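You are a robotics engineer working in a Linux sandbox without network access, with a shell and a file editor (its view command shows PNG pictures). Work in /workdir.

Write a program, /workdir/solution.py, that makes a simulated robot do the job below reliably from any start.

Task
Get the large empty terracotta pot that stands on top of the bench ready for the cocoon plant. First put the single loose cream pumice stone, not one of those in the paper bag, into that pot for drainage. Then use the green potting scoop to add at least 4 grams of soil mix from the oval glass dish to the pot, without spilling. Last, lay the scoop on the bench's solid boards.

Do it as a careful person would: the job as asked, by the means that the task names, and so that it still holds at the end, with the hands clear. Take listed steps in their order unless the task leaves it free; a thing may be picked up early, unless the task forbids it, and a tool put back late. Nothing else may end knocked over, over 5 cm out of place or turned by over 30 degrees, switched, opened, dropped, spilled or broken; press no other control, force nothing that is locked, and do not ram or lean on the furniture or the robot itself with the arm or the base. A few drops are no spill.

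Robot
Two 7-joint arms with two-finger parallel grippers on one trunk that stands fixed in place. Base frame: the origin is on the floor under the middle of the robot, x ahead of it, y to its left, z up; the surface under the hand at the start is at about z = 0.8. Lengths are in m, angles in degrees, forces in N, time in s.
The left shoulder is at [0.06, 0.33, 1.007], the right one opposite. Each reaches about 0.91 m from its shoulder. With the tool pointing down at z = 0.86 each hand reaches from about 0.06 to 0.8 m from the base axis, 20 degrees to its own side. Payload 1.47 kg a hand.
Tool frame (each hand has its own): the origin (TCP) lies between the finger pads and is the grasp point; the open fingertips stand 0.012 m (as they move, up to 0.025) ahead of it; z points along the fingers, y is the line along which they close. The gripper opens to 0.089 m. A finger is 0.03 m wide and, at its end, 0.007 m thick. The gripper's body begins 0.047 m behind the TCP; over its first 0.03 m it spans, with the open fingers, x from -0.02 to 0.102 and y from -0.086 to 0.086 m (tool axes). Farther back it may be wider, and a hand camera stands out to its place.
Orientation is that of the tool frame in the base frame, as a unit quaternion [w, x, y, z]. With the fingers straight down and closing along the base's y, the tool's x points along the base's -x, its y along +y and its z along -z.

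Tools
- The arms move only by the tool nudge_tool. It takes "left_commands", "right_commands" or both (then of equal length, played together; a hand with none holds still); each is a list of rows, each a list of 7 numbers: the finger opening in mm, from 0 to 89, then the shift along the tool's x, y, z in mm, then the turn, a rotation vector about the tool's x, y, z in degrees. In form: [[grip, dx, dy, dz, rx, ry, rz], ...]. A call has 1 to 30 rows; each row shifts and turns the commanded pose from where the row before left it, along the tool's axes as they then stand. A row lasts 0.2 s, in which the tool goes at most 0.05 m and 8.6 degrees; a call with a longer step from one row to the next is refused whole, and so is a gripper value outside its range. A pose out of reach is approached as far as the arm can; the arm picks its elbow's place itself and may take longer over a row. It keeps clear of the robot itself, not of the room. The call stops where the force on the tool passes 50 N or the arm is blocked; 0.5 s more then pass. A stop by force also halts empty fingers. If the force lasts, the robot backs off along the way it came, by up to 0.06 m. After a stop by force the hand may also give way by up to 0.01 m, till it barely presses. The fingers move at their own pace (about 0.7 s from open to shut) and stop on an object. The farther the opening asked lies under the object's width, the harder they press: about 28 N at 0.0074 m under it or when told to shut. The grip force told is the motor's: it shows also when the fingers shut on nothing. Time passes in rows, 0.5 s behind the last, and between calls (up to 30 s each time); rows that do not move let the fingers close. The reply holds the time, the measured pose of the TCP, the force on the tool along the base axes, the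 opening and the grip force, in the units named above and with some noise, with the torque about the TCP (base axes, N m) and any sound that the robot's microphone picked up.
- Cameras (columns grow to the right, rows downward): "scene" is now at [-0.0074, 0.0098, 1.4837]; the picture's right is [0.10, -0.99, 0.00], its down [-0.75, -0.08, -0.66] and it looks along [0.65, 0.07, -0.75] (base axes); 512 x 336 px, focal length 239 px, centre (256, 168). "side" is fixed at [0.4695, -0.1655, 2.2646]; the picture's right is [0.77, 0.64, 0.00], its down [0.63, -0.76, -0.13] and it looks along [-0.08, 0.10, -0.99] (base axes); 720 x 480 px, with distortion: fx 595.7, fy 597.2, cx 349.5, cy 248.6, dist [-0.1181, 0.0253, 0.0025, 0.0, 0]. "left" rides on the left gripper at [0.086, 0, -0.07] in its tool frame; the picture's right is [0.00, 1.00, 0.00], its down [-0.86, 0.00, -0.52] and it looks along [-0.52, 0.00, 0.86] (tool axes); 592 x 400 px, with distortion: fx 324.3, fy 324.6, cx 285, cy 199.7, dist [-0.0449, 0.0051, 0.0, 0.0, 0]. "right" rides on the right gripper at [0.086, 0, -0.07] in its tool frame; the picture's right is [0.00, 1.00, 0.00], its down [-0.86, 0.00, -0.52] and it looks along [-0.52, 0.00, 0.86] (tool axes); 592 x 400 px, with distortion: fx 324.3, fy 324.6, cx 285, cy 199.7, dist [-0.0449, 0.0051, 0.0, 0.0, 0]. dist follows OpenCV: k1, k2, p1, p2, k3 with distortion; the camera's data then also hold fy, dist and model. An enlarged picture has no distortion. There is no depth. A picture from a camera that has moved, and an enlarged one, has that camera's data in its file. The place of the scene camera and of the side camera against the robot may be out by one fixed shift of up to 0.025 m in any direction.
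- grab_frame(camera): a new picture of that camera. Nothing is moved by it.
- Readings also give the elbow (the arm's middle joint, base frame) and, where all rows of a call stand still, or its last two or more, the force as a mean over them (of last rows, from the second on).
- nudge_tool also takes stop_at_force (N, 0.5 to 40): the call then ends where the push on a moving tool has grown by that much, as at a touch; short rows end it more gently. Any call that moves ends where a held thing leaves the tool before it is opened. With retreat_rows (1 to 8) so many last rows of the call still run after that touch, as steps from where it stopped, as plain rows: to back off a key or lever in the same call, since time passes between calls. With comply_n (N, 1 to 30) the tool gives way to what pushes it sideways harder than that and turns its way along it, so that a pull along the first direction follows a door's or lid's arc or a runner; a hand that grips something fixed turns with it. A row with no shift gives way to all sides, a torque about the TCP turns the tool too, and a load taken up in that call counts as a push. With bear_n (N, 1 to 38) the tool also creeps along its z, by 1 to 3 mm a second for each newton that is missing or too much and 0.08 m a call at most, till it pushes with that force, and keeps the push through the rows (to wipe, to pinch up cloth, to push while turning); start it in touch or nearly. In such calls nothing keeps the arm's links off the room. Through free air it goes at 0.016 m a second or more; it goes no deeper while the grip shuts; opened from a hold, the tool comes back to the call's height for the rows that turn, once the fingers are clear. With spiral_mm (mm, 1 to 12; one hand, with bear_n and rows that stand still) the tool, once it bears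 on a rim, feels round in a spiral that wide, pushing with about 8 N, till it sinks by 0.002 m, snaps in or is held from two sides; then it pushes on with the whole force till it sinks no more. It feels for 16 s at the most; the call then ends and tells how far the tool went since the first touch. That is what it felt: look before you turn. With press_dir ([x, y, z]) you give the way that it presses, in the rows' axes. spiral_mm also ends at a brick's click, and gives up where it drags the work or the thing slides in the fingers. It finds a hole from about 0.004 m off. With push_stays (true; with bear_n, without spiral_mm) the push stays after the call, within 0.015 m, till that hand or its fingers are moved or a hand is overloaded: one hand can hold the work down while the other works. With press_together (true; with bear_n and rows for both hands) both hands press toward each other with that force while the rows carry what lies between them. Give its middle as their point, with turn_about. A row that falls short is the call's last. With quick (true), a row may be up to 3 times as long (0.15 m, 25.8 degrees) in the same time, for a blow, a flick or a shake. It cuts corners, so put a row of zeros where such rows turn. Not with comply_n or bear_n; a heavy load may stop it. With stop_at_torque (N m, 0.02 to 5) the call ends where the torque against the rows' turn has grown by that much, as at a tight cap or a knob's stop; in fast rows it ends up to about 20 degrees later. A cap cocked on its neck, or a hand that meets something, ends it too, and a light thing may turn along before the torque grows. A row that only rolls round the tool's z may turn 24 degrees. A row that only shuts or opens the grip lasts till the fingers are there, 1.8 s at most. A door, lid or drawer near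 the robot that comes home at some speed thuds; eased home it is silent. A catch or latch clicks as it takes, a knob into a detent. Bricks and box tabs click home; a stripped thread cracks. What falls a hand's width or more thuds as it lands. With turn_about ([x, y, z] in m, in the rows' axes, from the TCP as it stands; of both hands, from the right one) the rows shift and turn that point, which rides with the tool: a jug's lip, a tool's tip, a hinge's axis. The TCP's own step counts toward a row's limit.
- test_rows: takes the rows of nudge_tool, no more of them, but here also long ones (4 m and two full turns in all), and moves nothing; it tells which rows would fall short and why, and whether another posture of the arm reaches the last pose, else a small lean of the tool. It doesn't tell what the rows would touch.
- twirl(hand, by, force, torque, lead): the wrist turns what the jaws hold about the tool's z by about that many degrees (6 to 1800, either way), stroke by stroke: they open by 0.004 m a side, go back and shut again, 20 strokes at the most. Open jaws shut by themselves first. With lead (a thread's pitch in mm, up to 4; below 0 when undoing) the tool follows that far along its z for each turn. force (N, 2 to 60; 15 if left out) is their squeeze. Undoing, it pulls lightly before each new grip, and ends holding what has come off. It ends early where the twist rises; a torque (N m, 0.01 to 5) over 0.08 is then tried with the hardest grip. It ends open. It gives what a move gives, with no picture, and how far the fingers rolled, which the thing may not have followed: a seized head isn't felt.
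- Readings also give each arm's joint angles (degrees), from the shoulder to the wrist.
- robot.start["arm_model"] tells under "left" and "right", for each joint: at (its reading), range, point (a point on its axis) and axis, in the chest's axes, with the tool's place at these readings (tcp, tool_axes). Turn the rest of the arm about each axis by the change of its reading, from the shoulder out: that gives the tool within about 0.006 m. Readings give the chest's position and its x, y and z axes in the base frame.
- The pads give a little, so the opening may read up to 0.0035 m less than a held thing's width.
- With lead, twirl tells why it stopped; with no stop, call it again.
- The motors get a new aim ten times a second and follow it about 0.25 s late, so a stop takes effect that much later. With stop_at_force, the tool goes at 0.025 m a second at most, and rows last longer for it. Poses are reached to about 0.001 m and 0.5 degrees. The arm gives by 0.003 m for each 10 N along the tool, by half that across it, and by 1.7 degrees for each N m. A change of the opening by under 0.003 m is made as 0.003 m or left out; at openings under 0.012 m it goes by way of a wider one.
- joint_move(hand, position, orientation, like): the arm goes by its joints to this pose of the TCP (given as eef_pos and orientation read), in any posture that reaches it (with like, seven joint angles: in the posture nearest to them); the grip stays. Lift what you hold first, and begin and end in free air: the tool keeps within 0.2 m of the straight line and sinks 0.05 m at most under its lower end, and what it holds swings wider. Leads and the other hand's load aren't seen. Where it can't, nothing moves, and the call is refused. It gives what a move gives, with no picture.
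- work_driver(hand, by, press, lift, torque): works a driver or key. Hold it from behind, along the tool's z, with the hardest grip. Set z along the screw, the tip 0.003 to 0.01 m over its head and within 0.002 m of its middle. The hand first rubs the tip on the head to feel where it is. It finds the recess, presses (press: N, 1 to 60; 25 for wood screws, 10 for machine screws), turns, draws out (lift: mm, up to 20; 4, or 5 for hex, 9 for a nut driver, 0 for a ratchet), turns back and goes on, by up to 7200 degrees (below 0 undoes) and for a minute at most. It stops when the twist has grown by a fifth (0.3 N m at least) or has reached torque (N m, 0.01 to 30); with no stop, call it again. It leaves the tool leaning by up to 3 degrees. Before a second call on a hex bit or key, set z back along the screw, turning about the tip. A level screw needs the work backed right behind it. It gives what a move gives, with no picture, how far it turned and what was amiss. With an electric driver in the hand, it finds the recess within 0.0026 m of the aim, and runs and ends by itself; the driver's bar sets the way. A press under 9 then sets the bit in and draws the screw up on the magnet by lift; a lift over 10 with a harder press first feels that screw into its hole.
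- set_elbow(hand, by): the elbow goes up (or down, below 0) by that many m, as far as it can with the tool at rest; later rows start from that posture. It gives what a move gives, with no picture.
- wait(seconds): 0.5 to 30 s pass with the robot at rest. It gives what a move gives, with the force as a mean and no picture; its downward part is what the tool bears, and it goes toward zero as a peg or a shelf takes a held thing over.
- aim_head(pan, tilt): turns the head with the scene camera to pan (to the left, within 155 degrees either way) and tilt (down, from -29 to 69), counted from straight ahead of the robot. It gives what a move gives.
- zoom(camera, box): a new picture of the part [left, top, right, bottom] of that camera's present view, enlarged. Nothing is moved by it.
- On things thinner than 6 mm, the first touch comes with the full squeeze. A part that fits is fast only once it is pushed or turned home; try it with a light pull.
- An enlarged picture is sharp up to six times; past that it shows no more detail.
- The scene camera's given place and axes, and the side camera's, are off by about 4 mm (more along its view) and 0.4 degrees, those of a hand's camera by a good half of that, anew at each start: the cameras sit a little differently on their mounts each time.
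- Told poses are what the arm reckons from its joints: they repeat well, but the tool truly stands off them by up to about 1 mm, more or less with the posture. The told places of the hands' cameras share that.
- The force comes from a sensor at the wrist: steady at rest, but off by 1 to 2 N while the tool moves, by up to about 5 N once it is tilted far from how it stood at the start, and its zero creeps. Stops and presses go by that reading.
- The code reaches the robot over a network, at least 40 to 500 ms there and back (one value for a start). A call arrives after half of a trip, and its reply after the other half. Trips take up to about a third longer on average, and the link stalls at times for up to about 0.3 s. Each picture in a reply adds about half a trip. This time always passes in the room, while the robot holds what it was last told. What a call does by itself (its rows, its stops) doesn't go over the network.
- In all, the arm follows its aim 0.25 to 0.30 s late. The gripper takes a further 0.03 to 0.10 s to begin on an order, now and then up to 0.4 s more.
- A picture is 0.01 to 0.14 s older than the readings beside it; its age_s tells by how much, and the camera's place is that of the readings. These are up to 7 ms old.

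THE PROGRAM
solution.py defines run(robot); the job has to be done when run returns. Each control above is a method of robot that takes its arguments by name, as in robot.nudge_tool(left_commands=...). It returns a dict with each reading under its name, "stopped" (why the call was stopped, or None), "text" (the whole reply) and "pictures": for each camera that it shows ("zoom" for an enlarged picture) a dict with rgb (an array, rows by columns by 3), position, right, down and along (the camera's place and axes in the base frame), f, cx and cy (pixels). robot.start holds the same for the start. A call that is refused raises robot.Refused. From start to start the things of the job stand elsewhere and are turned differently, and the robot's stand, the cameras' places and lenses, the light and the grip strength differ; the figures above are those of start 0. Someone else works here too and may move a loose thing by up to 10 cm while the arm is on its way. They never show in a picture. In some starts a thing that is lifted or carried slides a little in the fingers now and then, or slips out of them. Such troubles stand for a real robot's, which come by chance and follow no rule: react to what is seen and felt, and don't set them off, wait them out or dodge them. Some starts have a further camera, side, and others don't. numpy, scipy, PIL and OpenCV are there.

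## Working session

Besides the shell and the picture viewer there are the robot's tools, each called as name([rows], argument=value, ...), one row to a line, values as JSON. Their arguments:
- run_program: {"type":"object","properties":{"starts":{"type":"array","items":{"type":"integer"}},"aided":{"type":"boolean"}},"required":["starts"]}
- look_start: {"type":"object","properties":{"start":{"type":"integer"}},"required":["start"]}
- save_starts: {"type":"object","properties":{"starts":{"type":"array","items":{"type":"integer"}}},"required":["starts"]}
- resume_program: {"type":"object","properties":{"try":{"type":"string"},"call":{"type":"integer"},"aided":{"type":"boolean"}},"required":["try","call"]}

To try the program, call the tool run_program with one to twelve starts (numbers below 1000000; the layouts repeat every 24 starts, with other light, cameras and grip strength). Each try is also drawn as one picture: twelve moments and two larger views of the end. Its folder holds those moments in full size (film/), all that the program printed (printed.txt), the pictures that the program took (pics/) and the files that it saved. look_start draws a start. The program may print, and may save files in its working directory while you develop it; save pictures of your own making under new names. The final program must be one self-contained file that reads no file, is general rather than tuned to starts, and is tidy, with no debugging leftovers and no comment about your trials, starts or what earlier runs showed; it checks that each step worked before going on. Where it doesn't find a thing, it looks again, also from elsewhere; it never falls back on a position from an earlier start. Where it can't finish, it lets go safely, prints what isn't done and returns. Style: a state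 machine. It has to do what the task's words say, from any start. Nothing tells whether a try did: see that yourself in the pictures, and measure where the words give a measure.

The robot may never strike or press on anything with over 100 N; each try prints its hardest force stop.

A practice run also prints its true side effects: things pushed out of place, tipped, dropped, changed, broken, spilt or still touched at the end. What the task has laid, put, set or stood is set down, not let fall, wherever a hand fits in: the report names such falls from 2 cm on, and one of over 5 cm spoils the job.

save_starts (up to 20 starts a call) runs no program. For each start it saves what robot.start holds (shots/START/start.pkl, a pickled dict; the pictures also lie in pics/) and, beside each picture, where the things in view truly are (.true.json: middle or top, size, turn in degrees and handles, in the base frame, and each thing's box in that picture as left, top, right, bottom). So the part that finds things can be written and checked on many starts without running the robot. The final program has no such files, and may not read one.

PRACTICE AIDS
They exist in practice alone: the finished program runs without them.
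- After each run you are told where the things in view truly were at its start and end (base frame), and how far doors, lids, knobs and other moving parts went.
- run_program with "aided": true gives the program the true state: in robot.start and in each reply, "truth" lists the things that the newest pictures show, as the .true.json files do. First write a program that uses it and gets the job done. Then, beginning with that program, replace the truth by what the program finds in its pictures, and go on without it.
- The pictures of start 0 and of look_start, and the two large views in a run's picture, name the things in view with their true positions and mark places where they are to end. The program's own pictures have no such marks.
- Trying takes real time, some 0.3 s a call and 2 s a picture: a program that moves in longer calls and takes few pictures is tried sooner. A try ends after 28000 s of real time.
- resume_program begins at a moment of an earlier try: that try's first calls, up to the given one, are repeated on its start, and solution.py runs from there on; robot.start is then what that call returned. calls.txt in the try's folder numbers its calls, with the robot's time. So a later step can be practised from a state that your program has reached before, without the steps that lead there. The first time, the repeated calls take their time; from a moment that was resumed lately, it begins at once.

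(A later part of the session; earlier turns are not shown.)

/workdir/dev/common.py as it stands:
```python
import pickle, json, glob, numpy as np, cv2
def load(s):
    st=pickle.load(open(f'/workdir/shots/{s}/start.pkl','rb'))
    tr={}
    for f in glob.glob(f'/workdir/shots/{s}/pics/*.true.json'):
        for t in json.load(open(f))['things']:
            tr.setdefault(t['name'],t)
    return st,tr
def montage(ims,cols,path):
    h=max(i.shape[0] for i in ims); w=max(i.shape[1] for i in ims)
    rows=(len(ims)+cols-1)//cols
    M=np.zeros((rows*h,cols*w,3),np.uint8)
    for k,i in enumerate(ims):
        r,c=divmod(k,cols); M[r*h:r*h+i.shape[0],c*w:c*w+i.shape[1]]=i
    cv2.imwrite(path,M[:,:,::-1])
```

View /workdir/dev/m0.png

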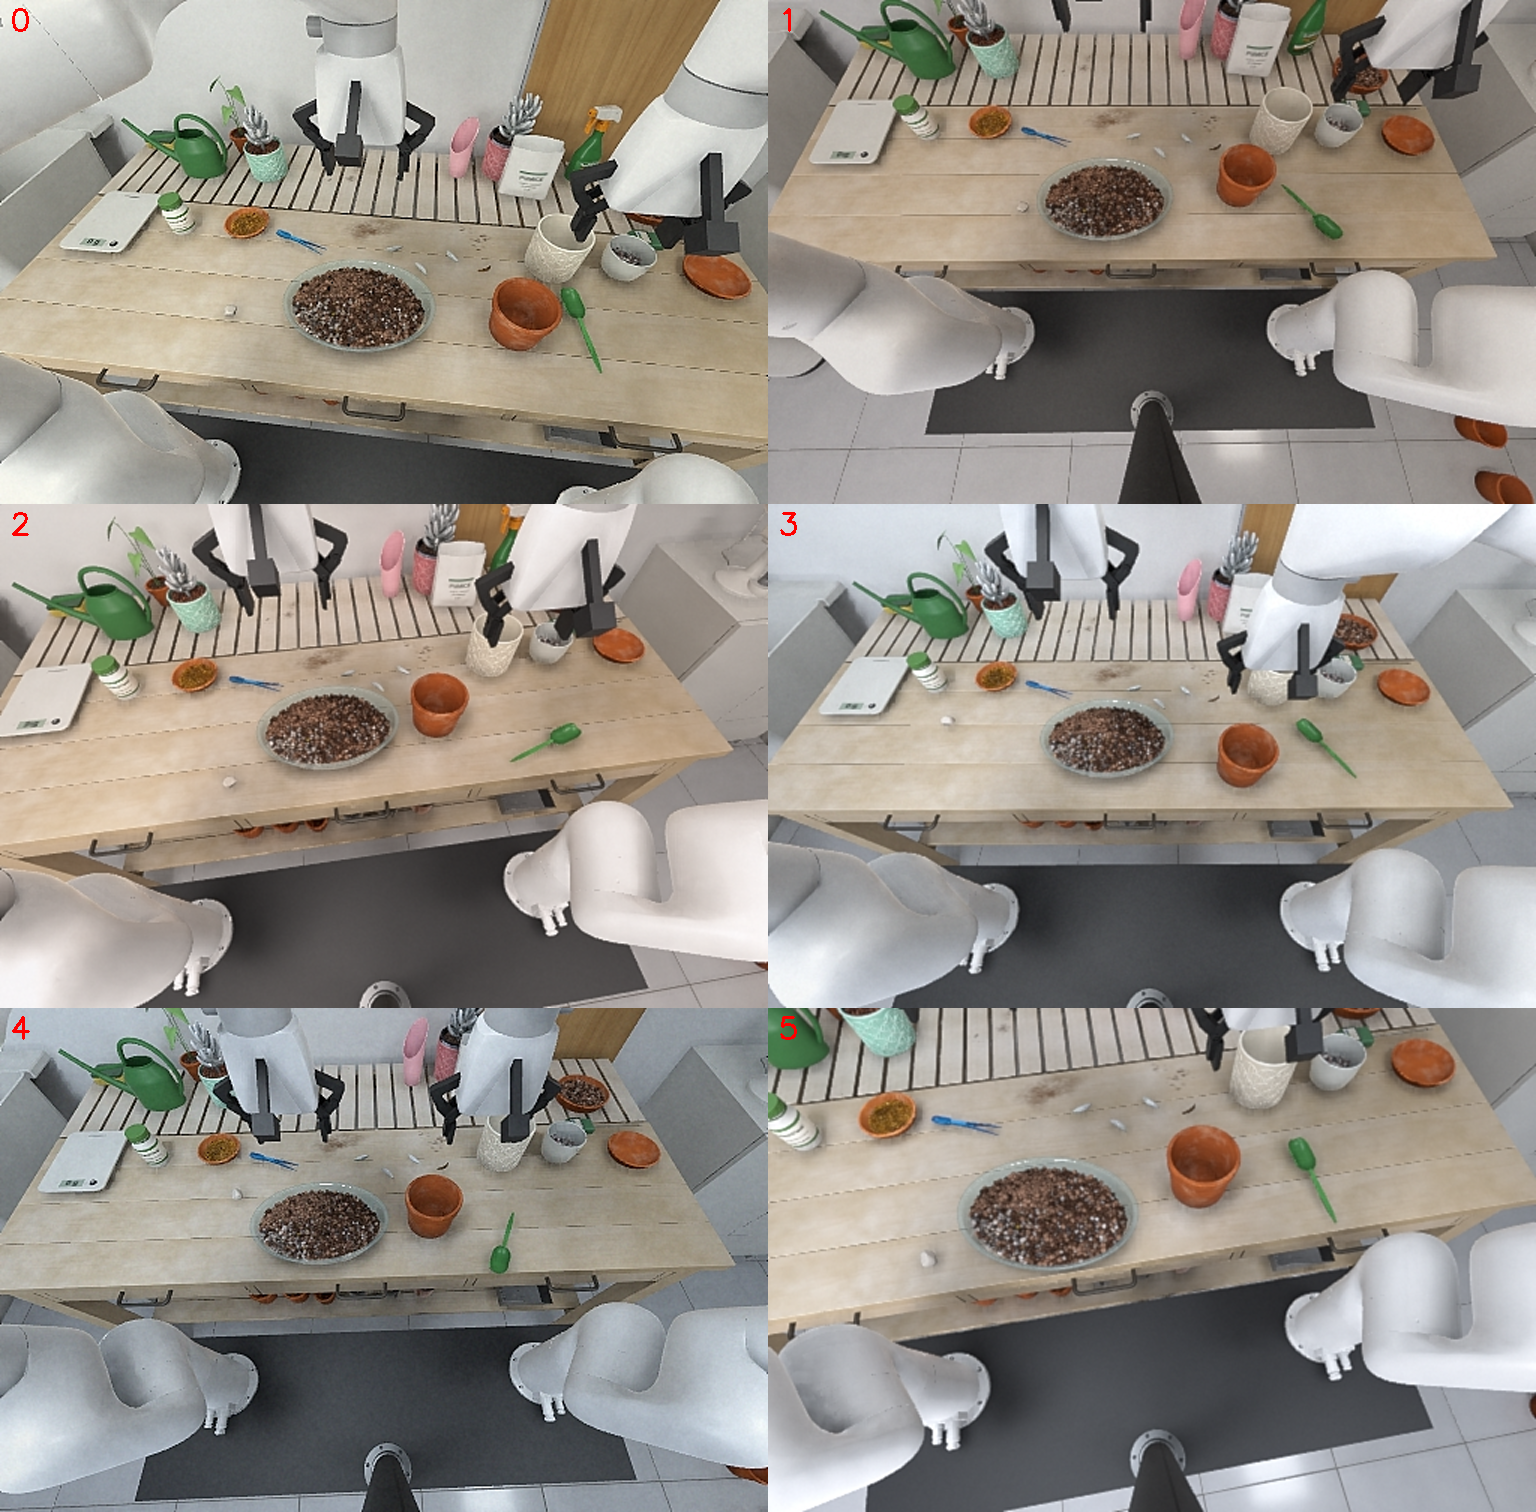

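View /workdir/dev/m1.png

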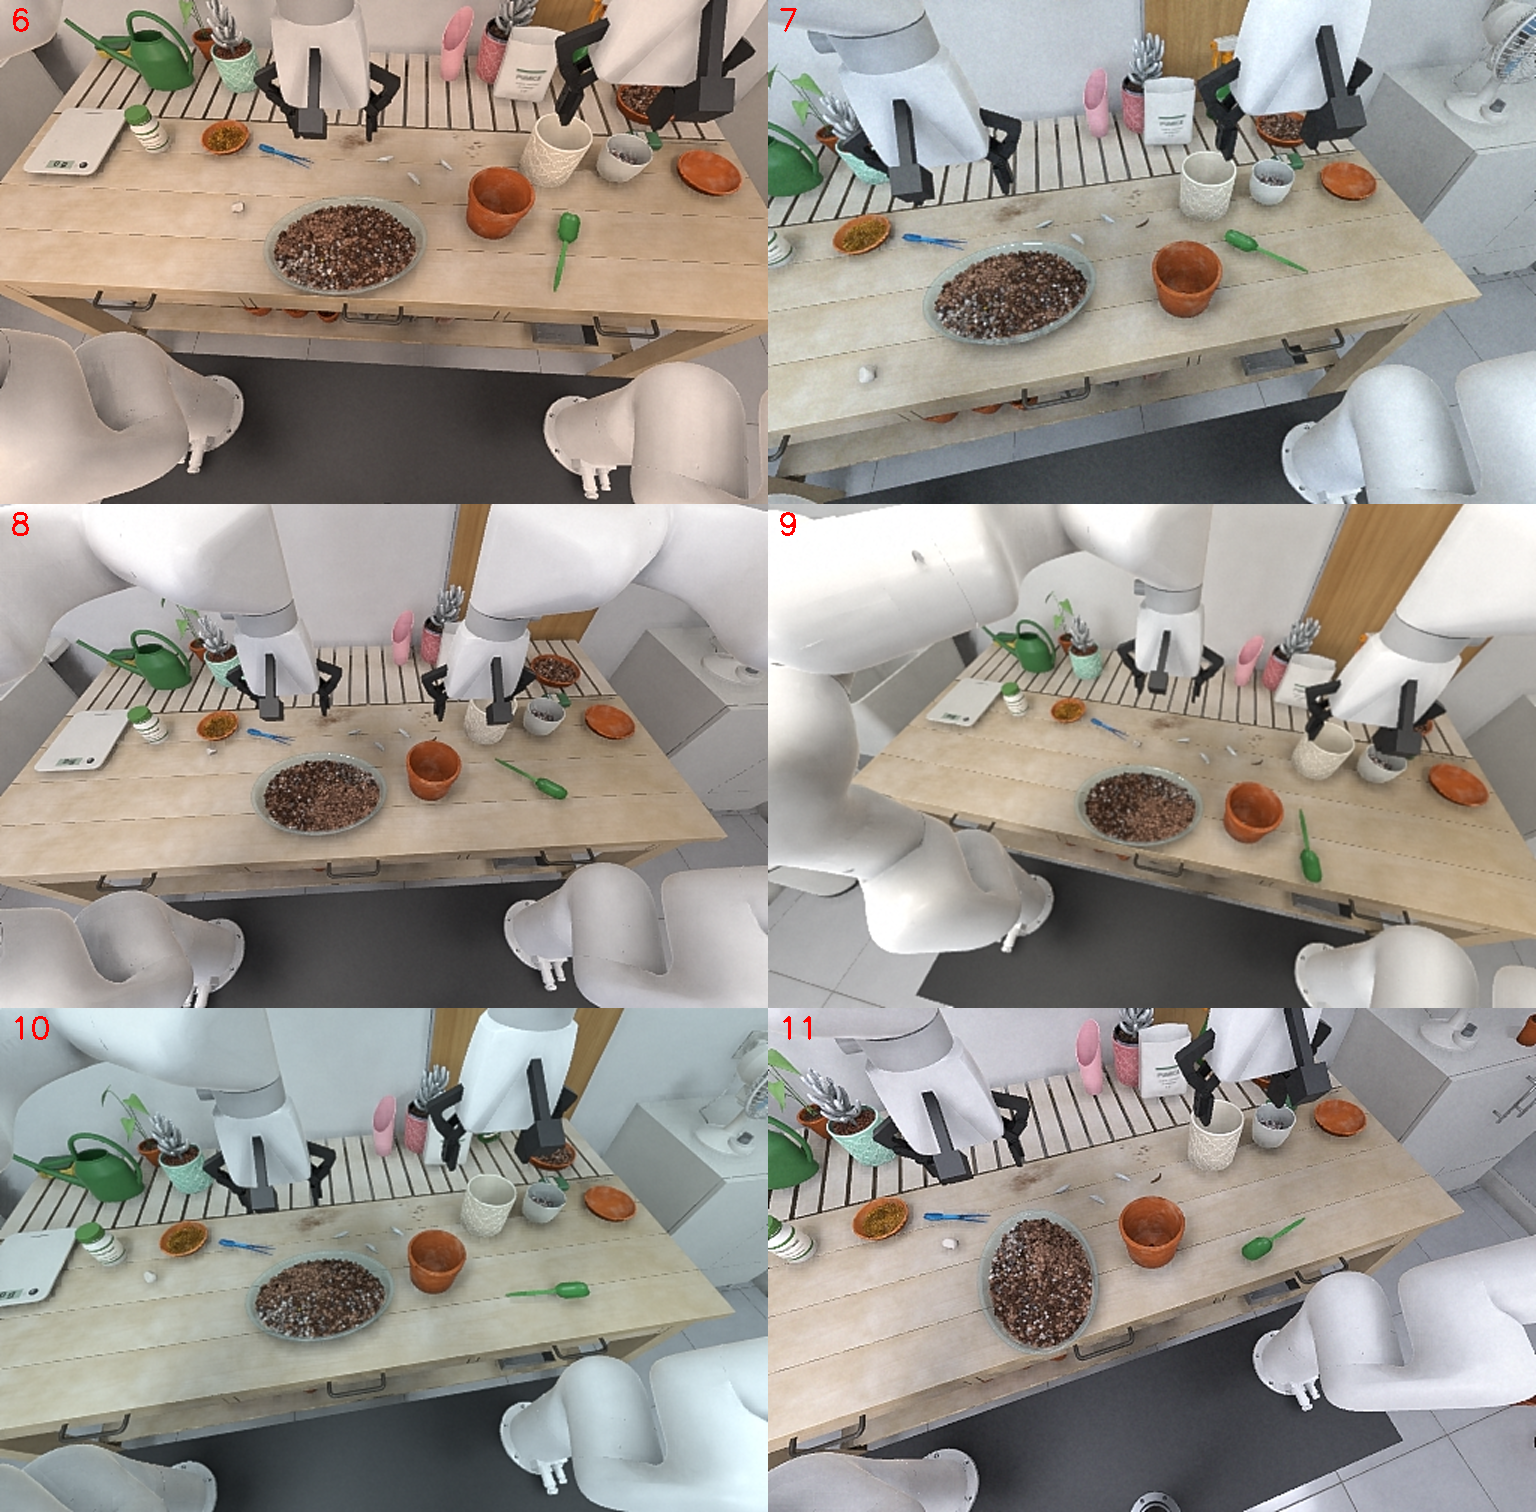

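```bash
cd /workdir; cat > dev/lib0.py <<'E'
import numpy as np, cv2, pickle
from scipy.spatial.transform import Rotation as Rot

def qmat(q): return Rot.from_quat([q[1],q[2],q[3],q[0]]).as_matrix()
def mquat(R):
    q=Rot.from_matrix(R).as_quat(); return [float(q[3]),float(q[0]),float(q[1]),float(q[2])]
def rz(a): return Rot.from_euler('z',a,degrees=True).as_matrix()
def ry(a): return Rot.from_euler('y',a,degrees=True).as_matrix()
def rx(a): return Rot.from_euler('x',a,degrees=True).as_matrix()
DOWN=np.diag([-1.,1.,-1.])
class B:
    def __init__(s,robot):
        s.r=robot; s.last=robot.start; s.grip={h:s.last[h+'_width']*1000 for h in('left','right')}; s.log=[]
        for h in s.grip: s.grip[h]=min(89,s.grip[h])
    def pose(s,h): return np.array(s.last[h+'_eef_pos']),qmat(s.last[h+'_orientation'])
    def rows(s,h,wps,step=0.04,ang=7.5,grip=None):
        p,R=s.pose(h); out=[]
        g=s.grip[h] if grip is None else grip
        for p1,R1 in wps:
            p1=np.array(p1,float); p0,R0=p,R
            rv=Rot.from_matrix(R0.T@R1).as_rotvec()
            n=max(1,int(np.ceil(max(np.linalg.norm(p1-p0)/step,np.degrees(np.linalg.norm(rv))/ang))))
            for i in range(1,n+1):
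                pn=p0+(p1-p0)*i/n; Rn=R0@Rot.from_rotvec(rv*i/n).as_matrix()
                out.append([float(g)]+list(map(float,R.T@(pn-p)*1000))+list(map(float,np.degrees(Rot.from_matrix(R.T@Rn).as_rotvec()))))
                p,R=pn,Rn
        return out
    def go(s,h,wps,step=0.04,ang=7.5,grip=None,**kw):
        rows=s.rows(h,wps,step,ang,grip)
        if grip is not None: s.grip[h]=grip
        for i in range(0,len(rows),30):
            s.last=s.r.nudge_tool(**{h+'_commands':rows[i:i+30]},**kw)
            if s.last['stopped']: break
        p,R=s.pose(h)
        print('t=%.1f'%s.last['time_s'],h,'at',p,'err',np.round((p-wps[-1][0])*1000,1),round(np.degrees(Rot.from_matrix(R.T@wps[-1][1]).magnitude()),1),'F',s.last[h+'_force'],'w',s.last[h+'_width'],s.last[h+'_grasp_force'],s.last['stopped'],s.last[h+'_joint angles'],list(s.last.get('pictures',{})))
        return s.last
    def setgrip(s,h,g):
        s.grip[h]=g
        s.last=s.r.nudge_tool(**{h+'_commands':[[g,0,0,0,0,0,0]]})
        print('grip',h,g,s.last[h+'_width'],s.last[h+'_grasp_force'],s.last[h+'_force'],s.last[h+'_eef_pos'])
    def snap(s,cam,name,box=None):
        r=s.r.grab_frame(camera=cam) if box is None else s.r.zoom(camera=cam,box=box)
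        p=r['pictures'][cam if box is None else 'zoom']
        cv2.imwrite(name+'.png',p['rgb'][:,:,::-1]); pickle.dump({'pic':p,'state':{k:v for k,v in s.last.items() if k!='pictures'},'truth':r.get('truth')},open(name+'.pkl','wb'))
        return p
def truth(r):
    t=r['truth']; t=t['things'] if isinstance(t,dict) else t
    return {x['name']:x for x in t}
def camlook(target,R,d):
    al=R@np.array([-0.5152,0,0.8571]); c=np.array(target)-al*d
    return c-R@np.array([0.086,0,-0.07]),R
E
cat dev/lib0.py > solution.py; cat >> solution.py <<'E'
def run(robot):
    b=B(robot); T=truth(robot.start); print(robot.start['truth'])
    sc=np.array(T['green potting scoop']['centre']); st=np.array(T['pumice stone']['centre']); pot=np.array(T['large terracotta pot']['centre']); dish=np.array(T['oval glass dish']['centre'])
    R=DOWN@ry(31)
    print(R)
    b.go('right',[camlook(sc,R,0.22)]); print(b.last['text'])
    b.snap('right','scoop_top'); b.snap('right','scoop_top_z',[150,50,420,350])
    b.go('left',[camlook(st,R,0.2)]); b.snap('left','stone_top'); b.snap('left','stone_top_z',[235,165,335,235])
    b.go('left',[camlook(dish,R,0.3)]); b.snap('left','dish_top'); b.snap('left','dish_top_z',[200,140,370,260])
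    b.go('right',[camlook(pot,R,0.3)]); b.snap('right','pot_top'); b.snap('right','pot_top_z',[185,120,385,280])
    b.snap('scene','scene_a'); b.snap('scene','scene_z',[340,170,430,260]); b.snap('scene','scene_z2',[180,160,300,245])
E
```

```text
(no output)
```

run_program(starts=[0], aided=true)

```text
start 0: the program ran to its end; ended at 19 s after 15 calls; force stops 0; side effects: none; picture: runs/003_start0/film.png
truly, at the start (base frame, m): pumice stone middle [0.36, 0.382, 0.811], turned -6.0 degrees; large terracotta pot middle [0.388, -0.229, 0.849], turned -116.0 degrees; green potting scoop middle [0.402, -0.37, 0.804], turned 9.0 degrees; oval glass dish middle [0.39, 0.1, 0.826], turned -90.0 degrees; potting bench top [0.46, 0.05, 0.8], turned -90.0 degrees; cocoon plant leaf middle [0.528, -0.027, 0.805], turned 40.0 degrees; cocoon plant leaf middle [0.583, 0.041, 0.805], turned -70.0 degrees; cream glazed pot middle [0.575, -0.335, 0.858], turned -90.0 degrees
truly, at the end (base frame, m): pumice stone middle [0.36, 0.382, 0.811], turned -6.0 degrees; large terracotta pot middle [0.388, -0.229, 0.849], turned -116.0 degrees; green potting scoop middle [0.402, -0.37, 0.804], turned 9.0 degrees; oval glass dish middle [0.39, 0.1, 0.826], turned -90.0 degrees; potting bench top [0.46, 0.05, 0.8], turned -90.0 degrees; cream glazed pot middle [0.575, -0.335, 0.858], turned -90.0 degrees; cocoon plant leaf middle [0.528, -0.027, 0.805], turned 40.0 degrees; shrivelled leaf middle [0.543, -0.182, 0.803], turned -55.0 degrees; cocoon plant leaf middle [0.583, 0.041, 0.805], turned -70.0 degrees; sprung prong of the tweezer spoon middle [0.565, 0.261, 0.805], turned to -0.0 degrees (shut 0.0, open 15.0); cocoon plant leaf middle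 [0.572, -0.103, 0.805], turned -140.0 degrees; tool drawer middle [0.416, 0.05, 0.705], slid to 0.0 (shut 0.0, open 0.32); tweezer spoon middle [0.581, 0.285, 0.805], turned 70.0 degrees; pebble cup middle [0.575, -0.495, 0.838], turned -90.0 degrees; cloth drawer middle [0.417, -0.483, 0.705], slid to 0.0 (shut 0.0, open 0.32); fertiliser saucer middle [0.625, 0.44, 0.809], turned -90.0 degrees
truly, parts that move: cloth drawer slides from 0 (shut) to 320 (open) mm: 0 at the start, 0 to 0 on the way, 0 at the end; sprung prong of the tweezer spoon turns from 0 (shut) to 15 (open) degrees: -0 at the start, -0 to -0 on the way, -0 at the end; label drawer slides from 0 (shut) to 320 (open) mm: 0 at the start, 0 to 0 on the way, 0 at the end; tool drawer slides from 0 (shut) to 320 (open) mm: 0 at the start, 0 to 0 on the way, 0 at the end
erracotta pot', 'centre': [0.388, -0.229, 0.849], 'size': [0.128, 0.125, 0.098], 'yaw': -116.0, 'tilt': 0, 'foot_top_z': [0.8, 0.898]}, {'name': 'green potting scoop', 'centre': [0.402, -0.37, 0.804], 'size': [0.19, 0.042, 0.016], 'yaw': 9.0, 'tilt': 5, 'foot_top_z': [0.788, 0.821]}, {'name': 'oval glass dish', 'centre': [0.39, 0.1, 0.826], 'size': [0.319, 0.224, 0.052], 'yaw': -90.0, 'tilt': 0, 'foot_top_z': [0.8, 0.852]}, {'name': 'potting bench', 'top': [0.46, 0.05, 0.8], 'size': [1.68, 0.45], 'yaw': -90.0}, {'name': 'cocoon plant leaf', 'centre': [0.528, -0.027, 0.805], 'size': [0.047, 0.01, 0.012], 'yaw': 40.0, 'tilt': 30, 'foot_top_z': [0.797, 0.813]}, {'name': 'cocoon plant leaf', 'centre': [0.583, 0.041, 0.805], 'size': [0.047, 0.01, 0.012], 'yaw': -70.0, 'tilt': 30, 'foot_top_z': [0.797, 0.813]}, {'name': 'cream glazed pot', 'centre': [0.575, -0.335, 0.858], 'size': [0.121, 0.119, 0.117], 'yaw': -90.0, 'tilt': 0, 'foot_top_z':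 [0.8, 0.917]}]
[[-0.8571673   0.         -0.51503807]
 [ 0.          1.          0.        ]
 [ 0.51503807  0.         -0.8571673 ]]
t=2.7 right at [ 0.4397 -0.37    0.9199] err [0.1 0.  0.2] 0.1 F [-0.8, -0.1, -0.5] w 0.0888 0.0 None [110.6, -35.7, -102.0, 108.3, -26.8, 97.1, -159.4] []
time_s: 2.7
left_eef_pos: [0.3854, 0.0718, 1.1918]
left_orientation: [0.0, 0.0, 1.0, 0.0]
left_force: [-0.3, -0.3, 0.2]
left_moment: [0.03, -0.04, 0.0]
left_width: 0.0888
left_grasp_force: 0.1
left_joint angles: [30.3, -7.3, 7.2, 87.5, 0.9, 99.8, -142.4]
left_elbow: [0.069, 0.317, 1.304]
right_eef_pos: [0.4397, -0.37, 0.9199]
right_orientation: [-0.266, 0.0, 0.964, 0.0]
right_force: [-0.8, -0.1, -0.5]
right_moment: [0.01, -0.06, -0.02]
right_width: 0.0888
right_grasp_force: 0.0
right_joint angles: [110.6, -35.7, -102.0, 108.3, -26.8, 97.1, -159.4]
right_elbow: [0.1718, -0.4801, 1.2379]
right joints allow a turn about the tool's z of: [350.0, -60.0]
chest position: [0.0003, 0.0002, 1.0069]
chest axes: [[1.0, 0.0001, 0.0], [-0.0001, 1.0, 0.0], [0.0, 0.0, 1.0]]
head pan, tilt: [5.9, 49.0]
t=8.1 left at [0.3975 0.3821 0.9071] err [-0.1  0.1  0.4] 0.0 F [0.7, 0.8, 0.5] w 0.0888 0.0 None [100.8, -21.4, -101.1, 119.7, -18.5, 88.9, -169.4] []
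t=12.7 left at [0.4273 0.1007 1.0215] err [-0.3  0.7 -0.2] 0.1 F [0.8, 0.5, 0.4] w 0.0888 0.1 None [149.4, -33.7, -106.0, 89.1, -10.3, 103.7, -133.3] []
t=15.9 right at [ 0.4261 -0.2291  1.0445] err [ 0.5 -0.1 -0.2] 0.2 F [-0.4, -0.2, -0.5] w 0.0888 0.1 None [123.6, -28.4, -95.2, 95.1, -12.0, 109.6, -146.5] []
```

```bash
cd /workdir; ls -R runs/003_start0 | head -60; cat runs/003_start0/calls.txt; cd dev; python3 -c "
from common import *
d='../runs/003_start0/'
ims=[cv2.imread(d+n+'.png')[:,:,::-1] for n in 'scoop_top scoop_top_z stone_top stone_top_z dish_top dish_top_z pot_top pot_top_z'.split()]
print([i.shape for i in ims])
montage(ims[:4],2,'a.png');montage(ims[4:],2,'b.png')"
```

```text
runs/003_start0:
calls.txt
dish_top.pkl
dish_top.png
dish_top_z.pkl
dish_top_z.png
film
film.png
pics
pot_top.pkl
pot_top.png
pot_top_z.pkl
pot_top_z.png
printed.txt
scene_a.pkl
scene_a.png
scene_z.pkl
scene_z.png
scene_z2.pkl
scene_z2.png
scoop_top.pkl
scoop_top.png
scoop_top_z.pkl
scoop_top_z.png
solution.py
stone_top.pkl
stone_top.png
stone_top_z.pkl
stone_top_z.png

runs/003_start0/film:
00_0s.png
01_0s.png
02_8s.png
03_8s.png
04_8s.png
05_13s.png
06_13s.png
07_18s.png
08_18s.png
09_18s.png
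10_19s.png
11_19s.png

runs/003_start0/pics:
000_left.json
000_left.png
000_right.json
000_right.png
000_scene.json
000_scene.png
000_side.json
000_side.png
002_right.json
002_right.png
003_zoom.json
003_zoom.png
006_left.json
006_left.png
007_zoom.json
1 2.7 s nudge_tool
2 3.1 s grab_frame
3 3.7 s zoom
4 8.1 s nudge_tool
5 8.5 s grab_frame
6 9.2 s zoom
7 12.7 s nudge_tool
8 13.2 s grab_frame
9 13.8 s zoom
10 15.9 s nudge_tool
11 16.3 s grab_frame
12 17.0 s zoom
13 17.6 s grab_frame
14 18.2 s zoom
15 18.9 s zoom
[(400, 592, 3), (399, 592, 3), (400, 592, 3), (399, 592, 3), (400, 592, 3), (399, 592, 3), (400, 592, 3), (399, 592, 3)]
```

View /workdir/dev/a.png

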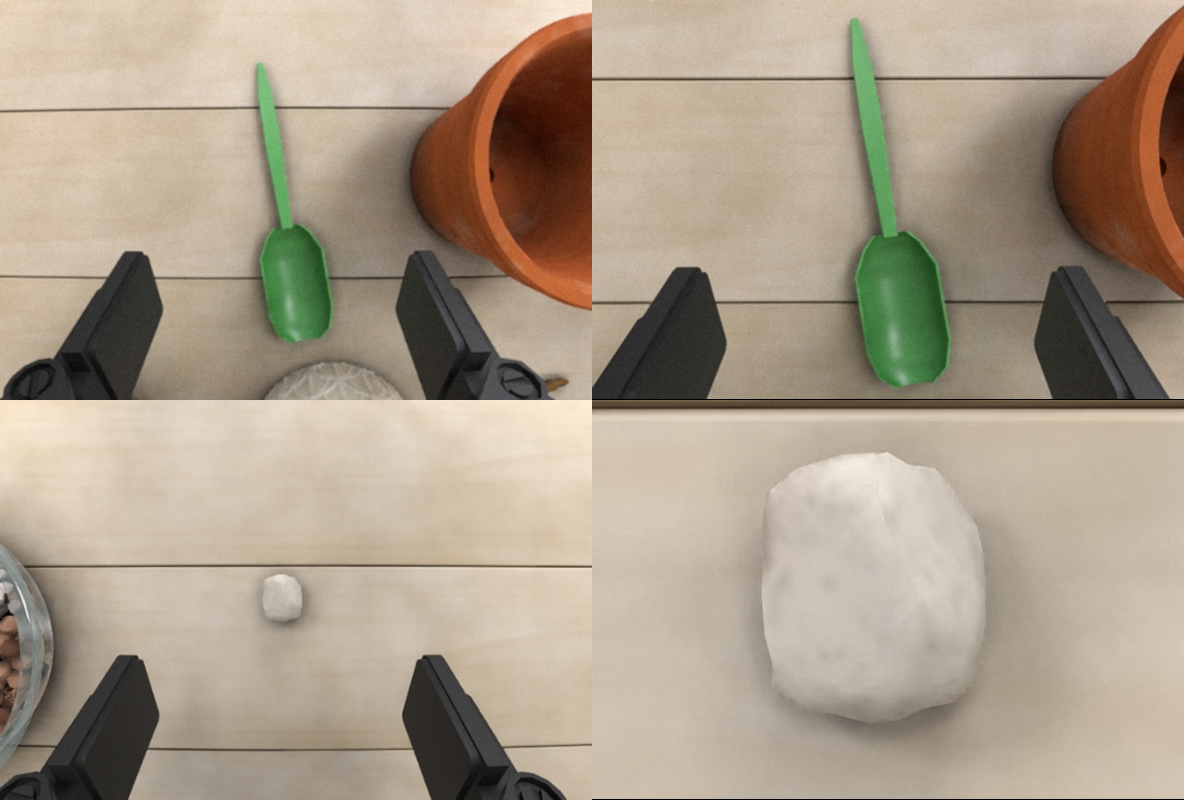

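View /workdir/dev/b.png

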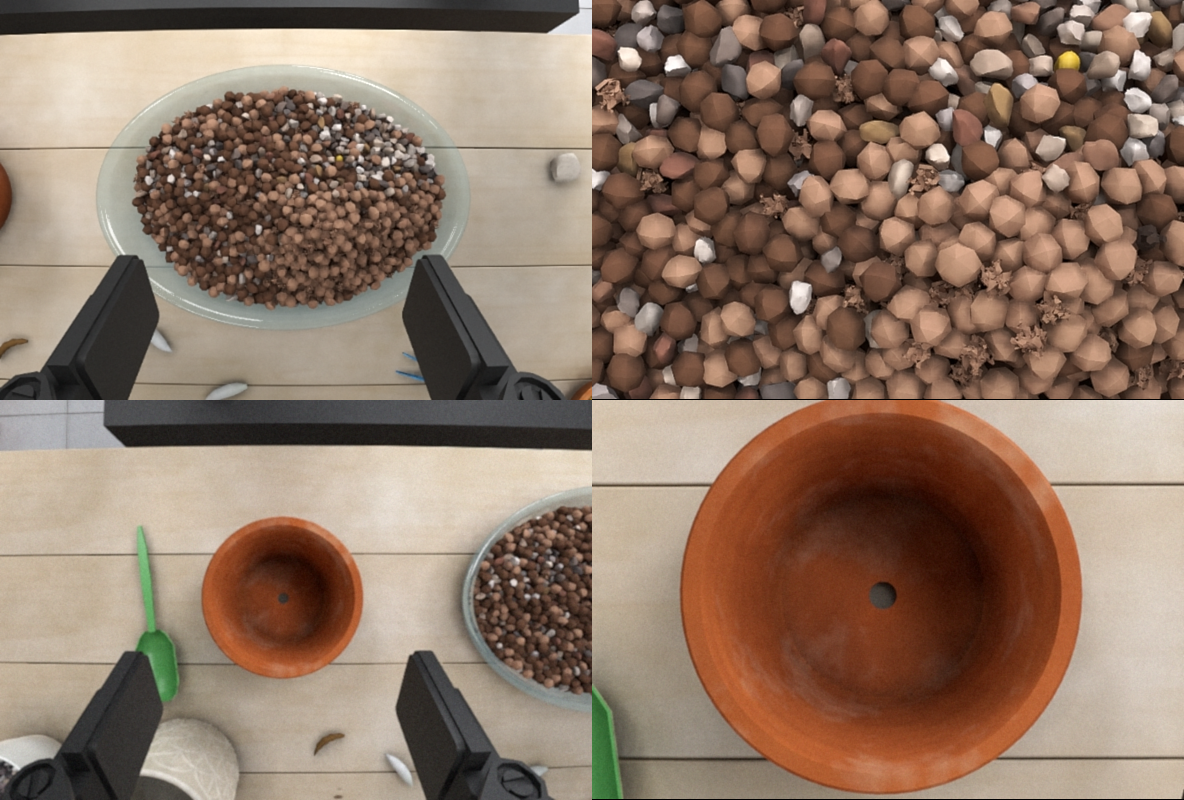

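```bash
cd /workdir; cat dev/lib0.py > solution.py; cat >> solution.py <<'E'
def run(robot):
    b=B(robot); T=truth(robot.start)
    sc=np.array(T['green potting scoop']['centre']); st=np.array(T['pumice stone']['centre']); pot=np.array(T['large terracotta pot']['centre']); dish=np.array(T['oval glass dish']['centre'])
    # scoop from the side
    yaw=T['green potting scoop']['yaw']
    R=rz(yaw+90)@DOWN
    R1=R@ry(-25)
    print(robot.test_rows(right_commands=b.rows('right',[camlook(sc,R1,0.25)],step=1,ang=90))['text'])
    b.go('right',[(b.pose('right')[0]+[0,-0.15,0],R)])
    b.go('right',[camlook(sc,R1,0.25)])
    b.snap('right','scoop_side');b.snap('right','scoop_side_z',[140,100,430,300])
    R1=R@ry(-42)
    b.go('right',[camlook(sc+[0,0,0.06],R1,0.27)])
    b.snap('right','scoop_side2');b.snap('right','scoop_side2_z',[140,180,430,380])
    b.go('right',[(np.array([0.4,-0.35,1.1]),R)])
    # dish from several places
    R=DOWN@ry(31)
    for k,dy in enumerate([-0.08,0.0,0.08]):
        p,_=camlook(dish+[0,dy,0],R,0.28)
        b.go('left',[(p,R)]); b.snap('left','dish%d'%k)
    b.go('left',[(np.array([0.38,0.15,1.1]),DOWN)])
    b.setgrip('left',24)
    b.last=robot.aim_head(pan=20,tilt=40)
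    b.snap('scene','g1',[160,80,360,240])
    b.go('left',[(np.array([0.38,0.15,1.1]),rz(90)@DOWN)])
    b.snap('scene','g2',[160,80,360,240])
    # the left gripper from the right hand
    b.go('left',[(np.array([0.42,0.1,1.05]),DOWN)])
    R1=rz(90)@DOWN@ry(-59)
    b.go('right',[camlook([0.42,0.1,1.1],R1,0.33)])
    b.snap('right','g3')
    b.go('left',[(np.array([0.42,0.1,1.05]),rz(90)@DOWN)])
    b.snap('right','g4')
    b.setgrip('left',40)
    b.snap('right','g5')
    b.setgrip('left',89)
    b.snap('right','g6')
E
```

```text
(no output)
```

run_program(starts=[3], aided=true)

```text
start 3: the program ran to its end; ended at 30 s after 30 calls; force stops 0; side effects: clay pot is still touched; picture: runs/004_start3/film.png
truly, at the start (base frame, m): pumice stone middle [0.517, 0.529, 0.811], turned -99.0 degrees; large terracotta pot middle [0.371, -0.214, 0.849], turned 37.0 degrees; green potting scoop middle [0.425, -0.437, 0.804], turned 32.0 degrees; oval glass dish middle [0.44, 0.1, 0.826], turned -90.0 degrees; potting bench top [0.51, 0.05, 0.8], turned -90.0 degrees; shrivelled leaf middle [0.593, -0.182, 0.803], turned -55.0 degrees; cocoon plant leaf middle [0.578, -0.028, 0.805], turned 40.0 degrees; cream glazed pot middle [0.625, -0.335, 0.858], turned -90.0 degrees; cocoon plant leaf middle [0.622, -0.103, 0.805], turned -140.0 degrees
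truly, at the end (base frame, m): pumice stone middle [0.517, 0.529, 0.811], turned -99.0 degrees; large terracotta pot middle [0.371, -0.21, 0.849], turned 37.0 degrees; green potting scoop middle [0.425, -0.437, 0.804], turned 32.0 degrees; oval glass dish middle [0.44, 0.1, 0.826], turned -90.0 degrees; potting bench top [0.51, 0.05, 0.8], turned -90.0 degrees; cocoon plant leaf middle [0.578, -0.028, 0.805], turned 40.0 degrees; cocoon plant leaf middle [0.633, 0.041, 0.805], turned -70.0 degrees; tool drawer middle [0.466, 0.05, 0.705], slid to 0.0 (shut 0.0, open 0.32); sprung prong of the tweezer spoon middle [0.615, 0.261, 0.805], turned to -0.0 degrees (shut 0.0, open 15.0); cocoon plant leaf middle [0.622, -0.103, 0.805], turned -140.0 degrees; shrivelled leaf middle [0.593, -0.182, 0.803], turned -55.0 degrees; tweezer spoon middle [0.631, 0.285, 0.805], turned 70.0 degrees; cream glazed pot middle [0.625, -0.335, 0.858], turned -90.0 degrees
truly, parts that move: tool drawer slides from 0 (shut) to 320 (open) mm: 0 at the start, 0 to 0 on the way, 0 at the end; sprung prong of the tweezer spoon turns from 0 (shut) to 15 (open) degrees: -0 at the start, -0 to -0 on the way, -0 at the end
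right hand would fall short: row 2 (row 2: joint 2, 7 at its end (1 is at the shoulder); short by 0.203 m and 61.0 degrees; another posture of the arm reaches the last pose)
t=3.5 right at [ 0.3474 -0.2985  1.1093] err [ 0.3 32.3  0.1] 25.5 F [-0.2, 0.0, 0.1] w 0.0889 0.1 None [147.9, -96.9, -17.9, 112.2, -51.5, 156.8, -175.4] []
t=4.3 right at [ 0.3472 -0.2987  1.1091] err [-130.7  222.9  192.4] 35.6 F [0.1, 0.0, -0.1] w 0.0889 0.1 None [147.9, -96.7, -18.1, 112.2, -51.4, 156.8, -175.4] []
t=5.3 right at [ 0.3472 -0.2988  1.1092] err [-155.9  263.3  160.8] 48.9 F [0.1, 0.0, 0.0] w 0.0889 0.0 None [147.9, -96.7, -18.1, 112.2, -51.4, 156.8, -175.4] []
t=6.4 right at [ 0.3472 -0.2987  1.1092] err [-52.8  51.3   9.2] 25.5 F [0.1, -0.1, -0.1] w 0.0889 0.0 None [147.9, -96.7, -18.1, 112.2, -51.4, 156.8, -175.4] []
t=8.4 left at [0.4777 0.0199 1.0027] err [ 0.1 -0.1  1. ] 0.2 F [0.2, 0.7, 0.4] w 0.0889 0.0 None [29.9, 34.6, -1.5, 63.3, 16.0, 109.3, -149.9] []
t=9.7 left at [0.4768 0.0996 1.001 ] err [-0.8 -0.4 -0.7] 0.2 F [0.1, 0.2, 0.0] w 0.0889 0.1 None [24.7, 25.4, -3.0, 77.5, 12.9, 106.0, -157.9] []
t=11.0 left at [0.4783 0.1808 1.0012] err [ 0.7  0.8 -0.5] 0.2 F [0.0, 0.1, 0.0] w 0.0889 0.1 None [21.7, 20.0, -8.3, 85.2, 10.0, 105.3, -166.8] []
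t=12.9 left at [0.3797 0.1494 1.0998] err [-0.3 -0.6 -0.2] 0.5 F [-0.1, 0.3, 0.3] w 0.0889 0.1 None [29.4, -21.1, 0.3, 116.1, -0.4, 85.1, -150.1] []
grip left 24 0.0236 0.2 [0.1, -0.2, 0.0] [0.3795, 0.1493, 1.0995]
t=18.7 left at [0.3798 0.1499 1.0997] err [-0.2 -0.1 -0.3] 0.2 F [-0.2, -0.1, 0.0] w 0.0236 0.2 None [15.5, -21.8, 11.0, 116.2, 4.0, 85.0, -64.6] []
t=22.1 left at [0.4202 0.0998 1.0507] err [ 0.2 -0.2  0.7] 0.3 F [-0.2, 0.1, 0.4] w 0.0236 0.0 None [27.9, -9.9, 4.2, 113.8, 1.0, 76.4, -148.2] []
t=23.9 right at [ 0.3922 -0.1928  1.1289] err [-27.8 -67.1  -8.7] 22.5 F [-0.1, 0.1, 0.0] w 0.0889 0.0 stopped in row 7 (right hand): the arm was blocked; the commanded pose is now the measured one [173.4, -113.7, 4.4, 116.4, -75.5, 146.8, -175.4] []
t=27.1 left at [0.4195 0.1001 1.0508] err [-0.5  0.1  0.8] 0.2 F [0.1, 0.5, 0.0] w 0.0236 0.0 None [20.8, -10.5, 10.6, 114.2, 2.1, 76.0, -59.1] []
grip left 40 0.0395 0.1 [0.2, 0.4, 0.3] [0.4194, 0.1003, 1.0508]
grip left 89 0.0889 0.2 [0.3, 0.0, 0.3] [0.4196, 0.0993, 1.051]
```

View /workdir/runs/004_start3/film.png

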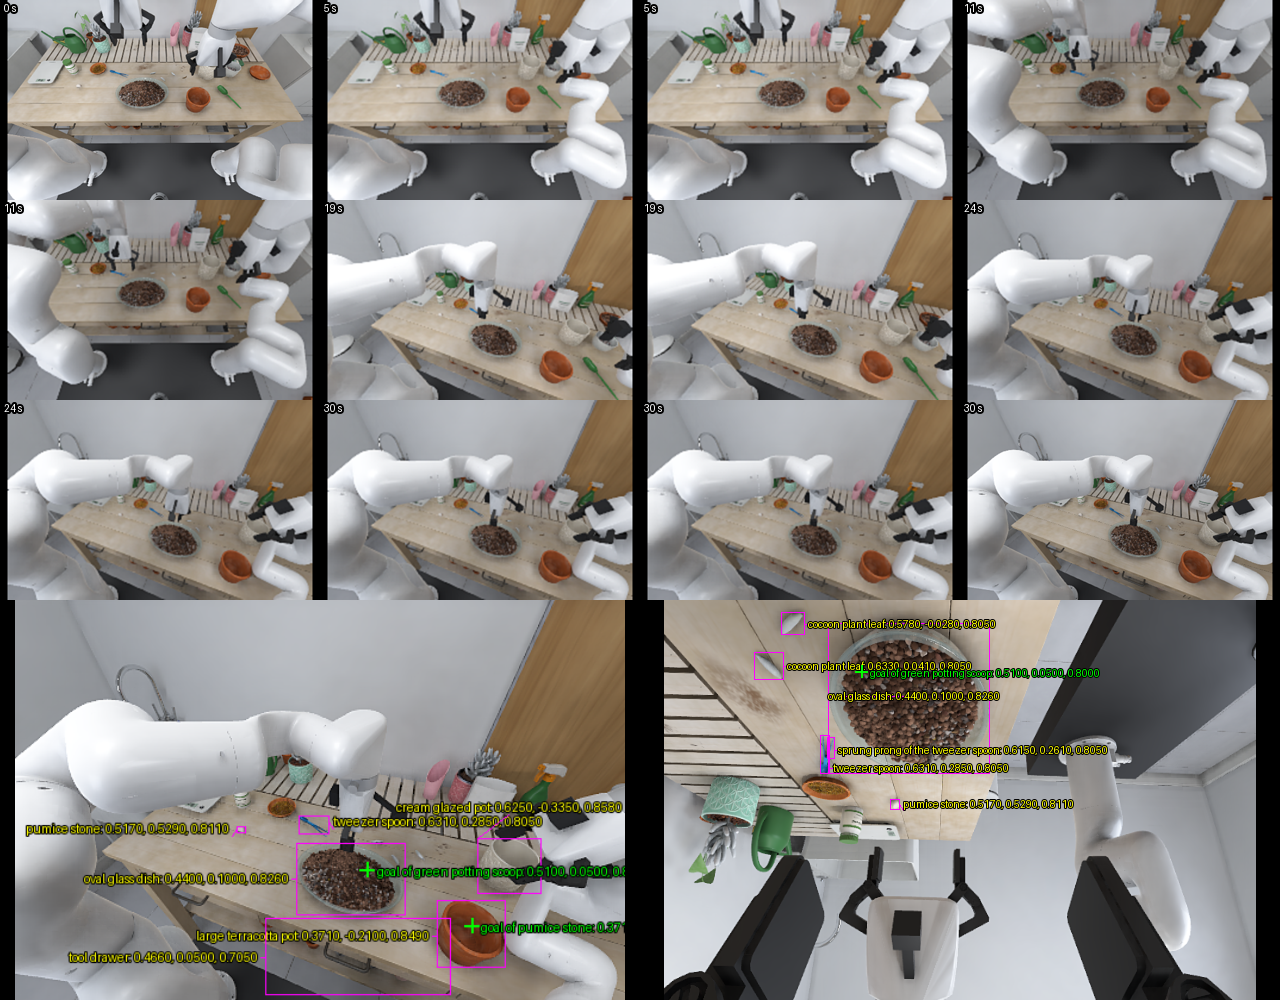

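```bash
cd /workdir/dev; python3 -c "
from common import *
d='../runs/004_start3/'
ims=[cv2.imread(d+n+'.png')[:,:,::-1] for n in 'g1 g2 g3 g4 g5 g6'.split()]
montage(ims,2,'a.png')"
```

```text
(no output)
```

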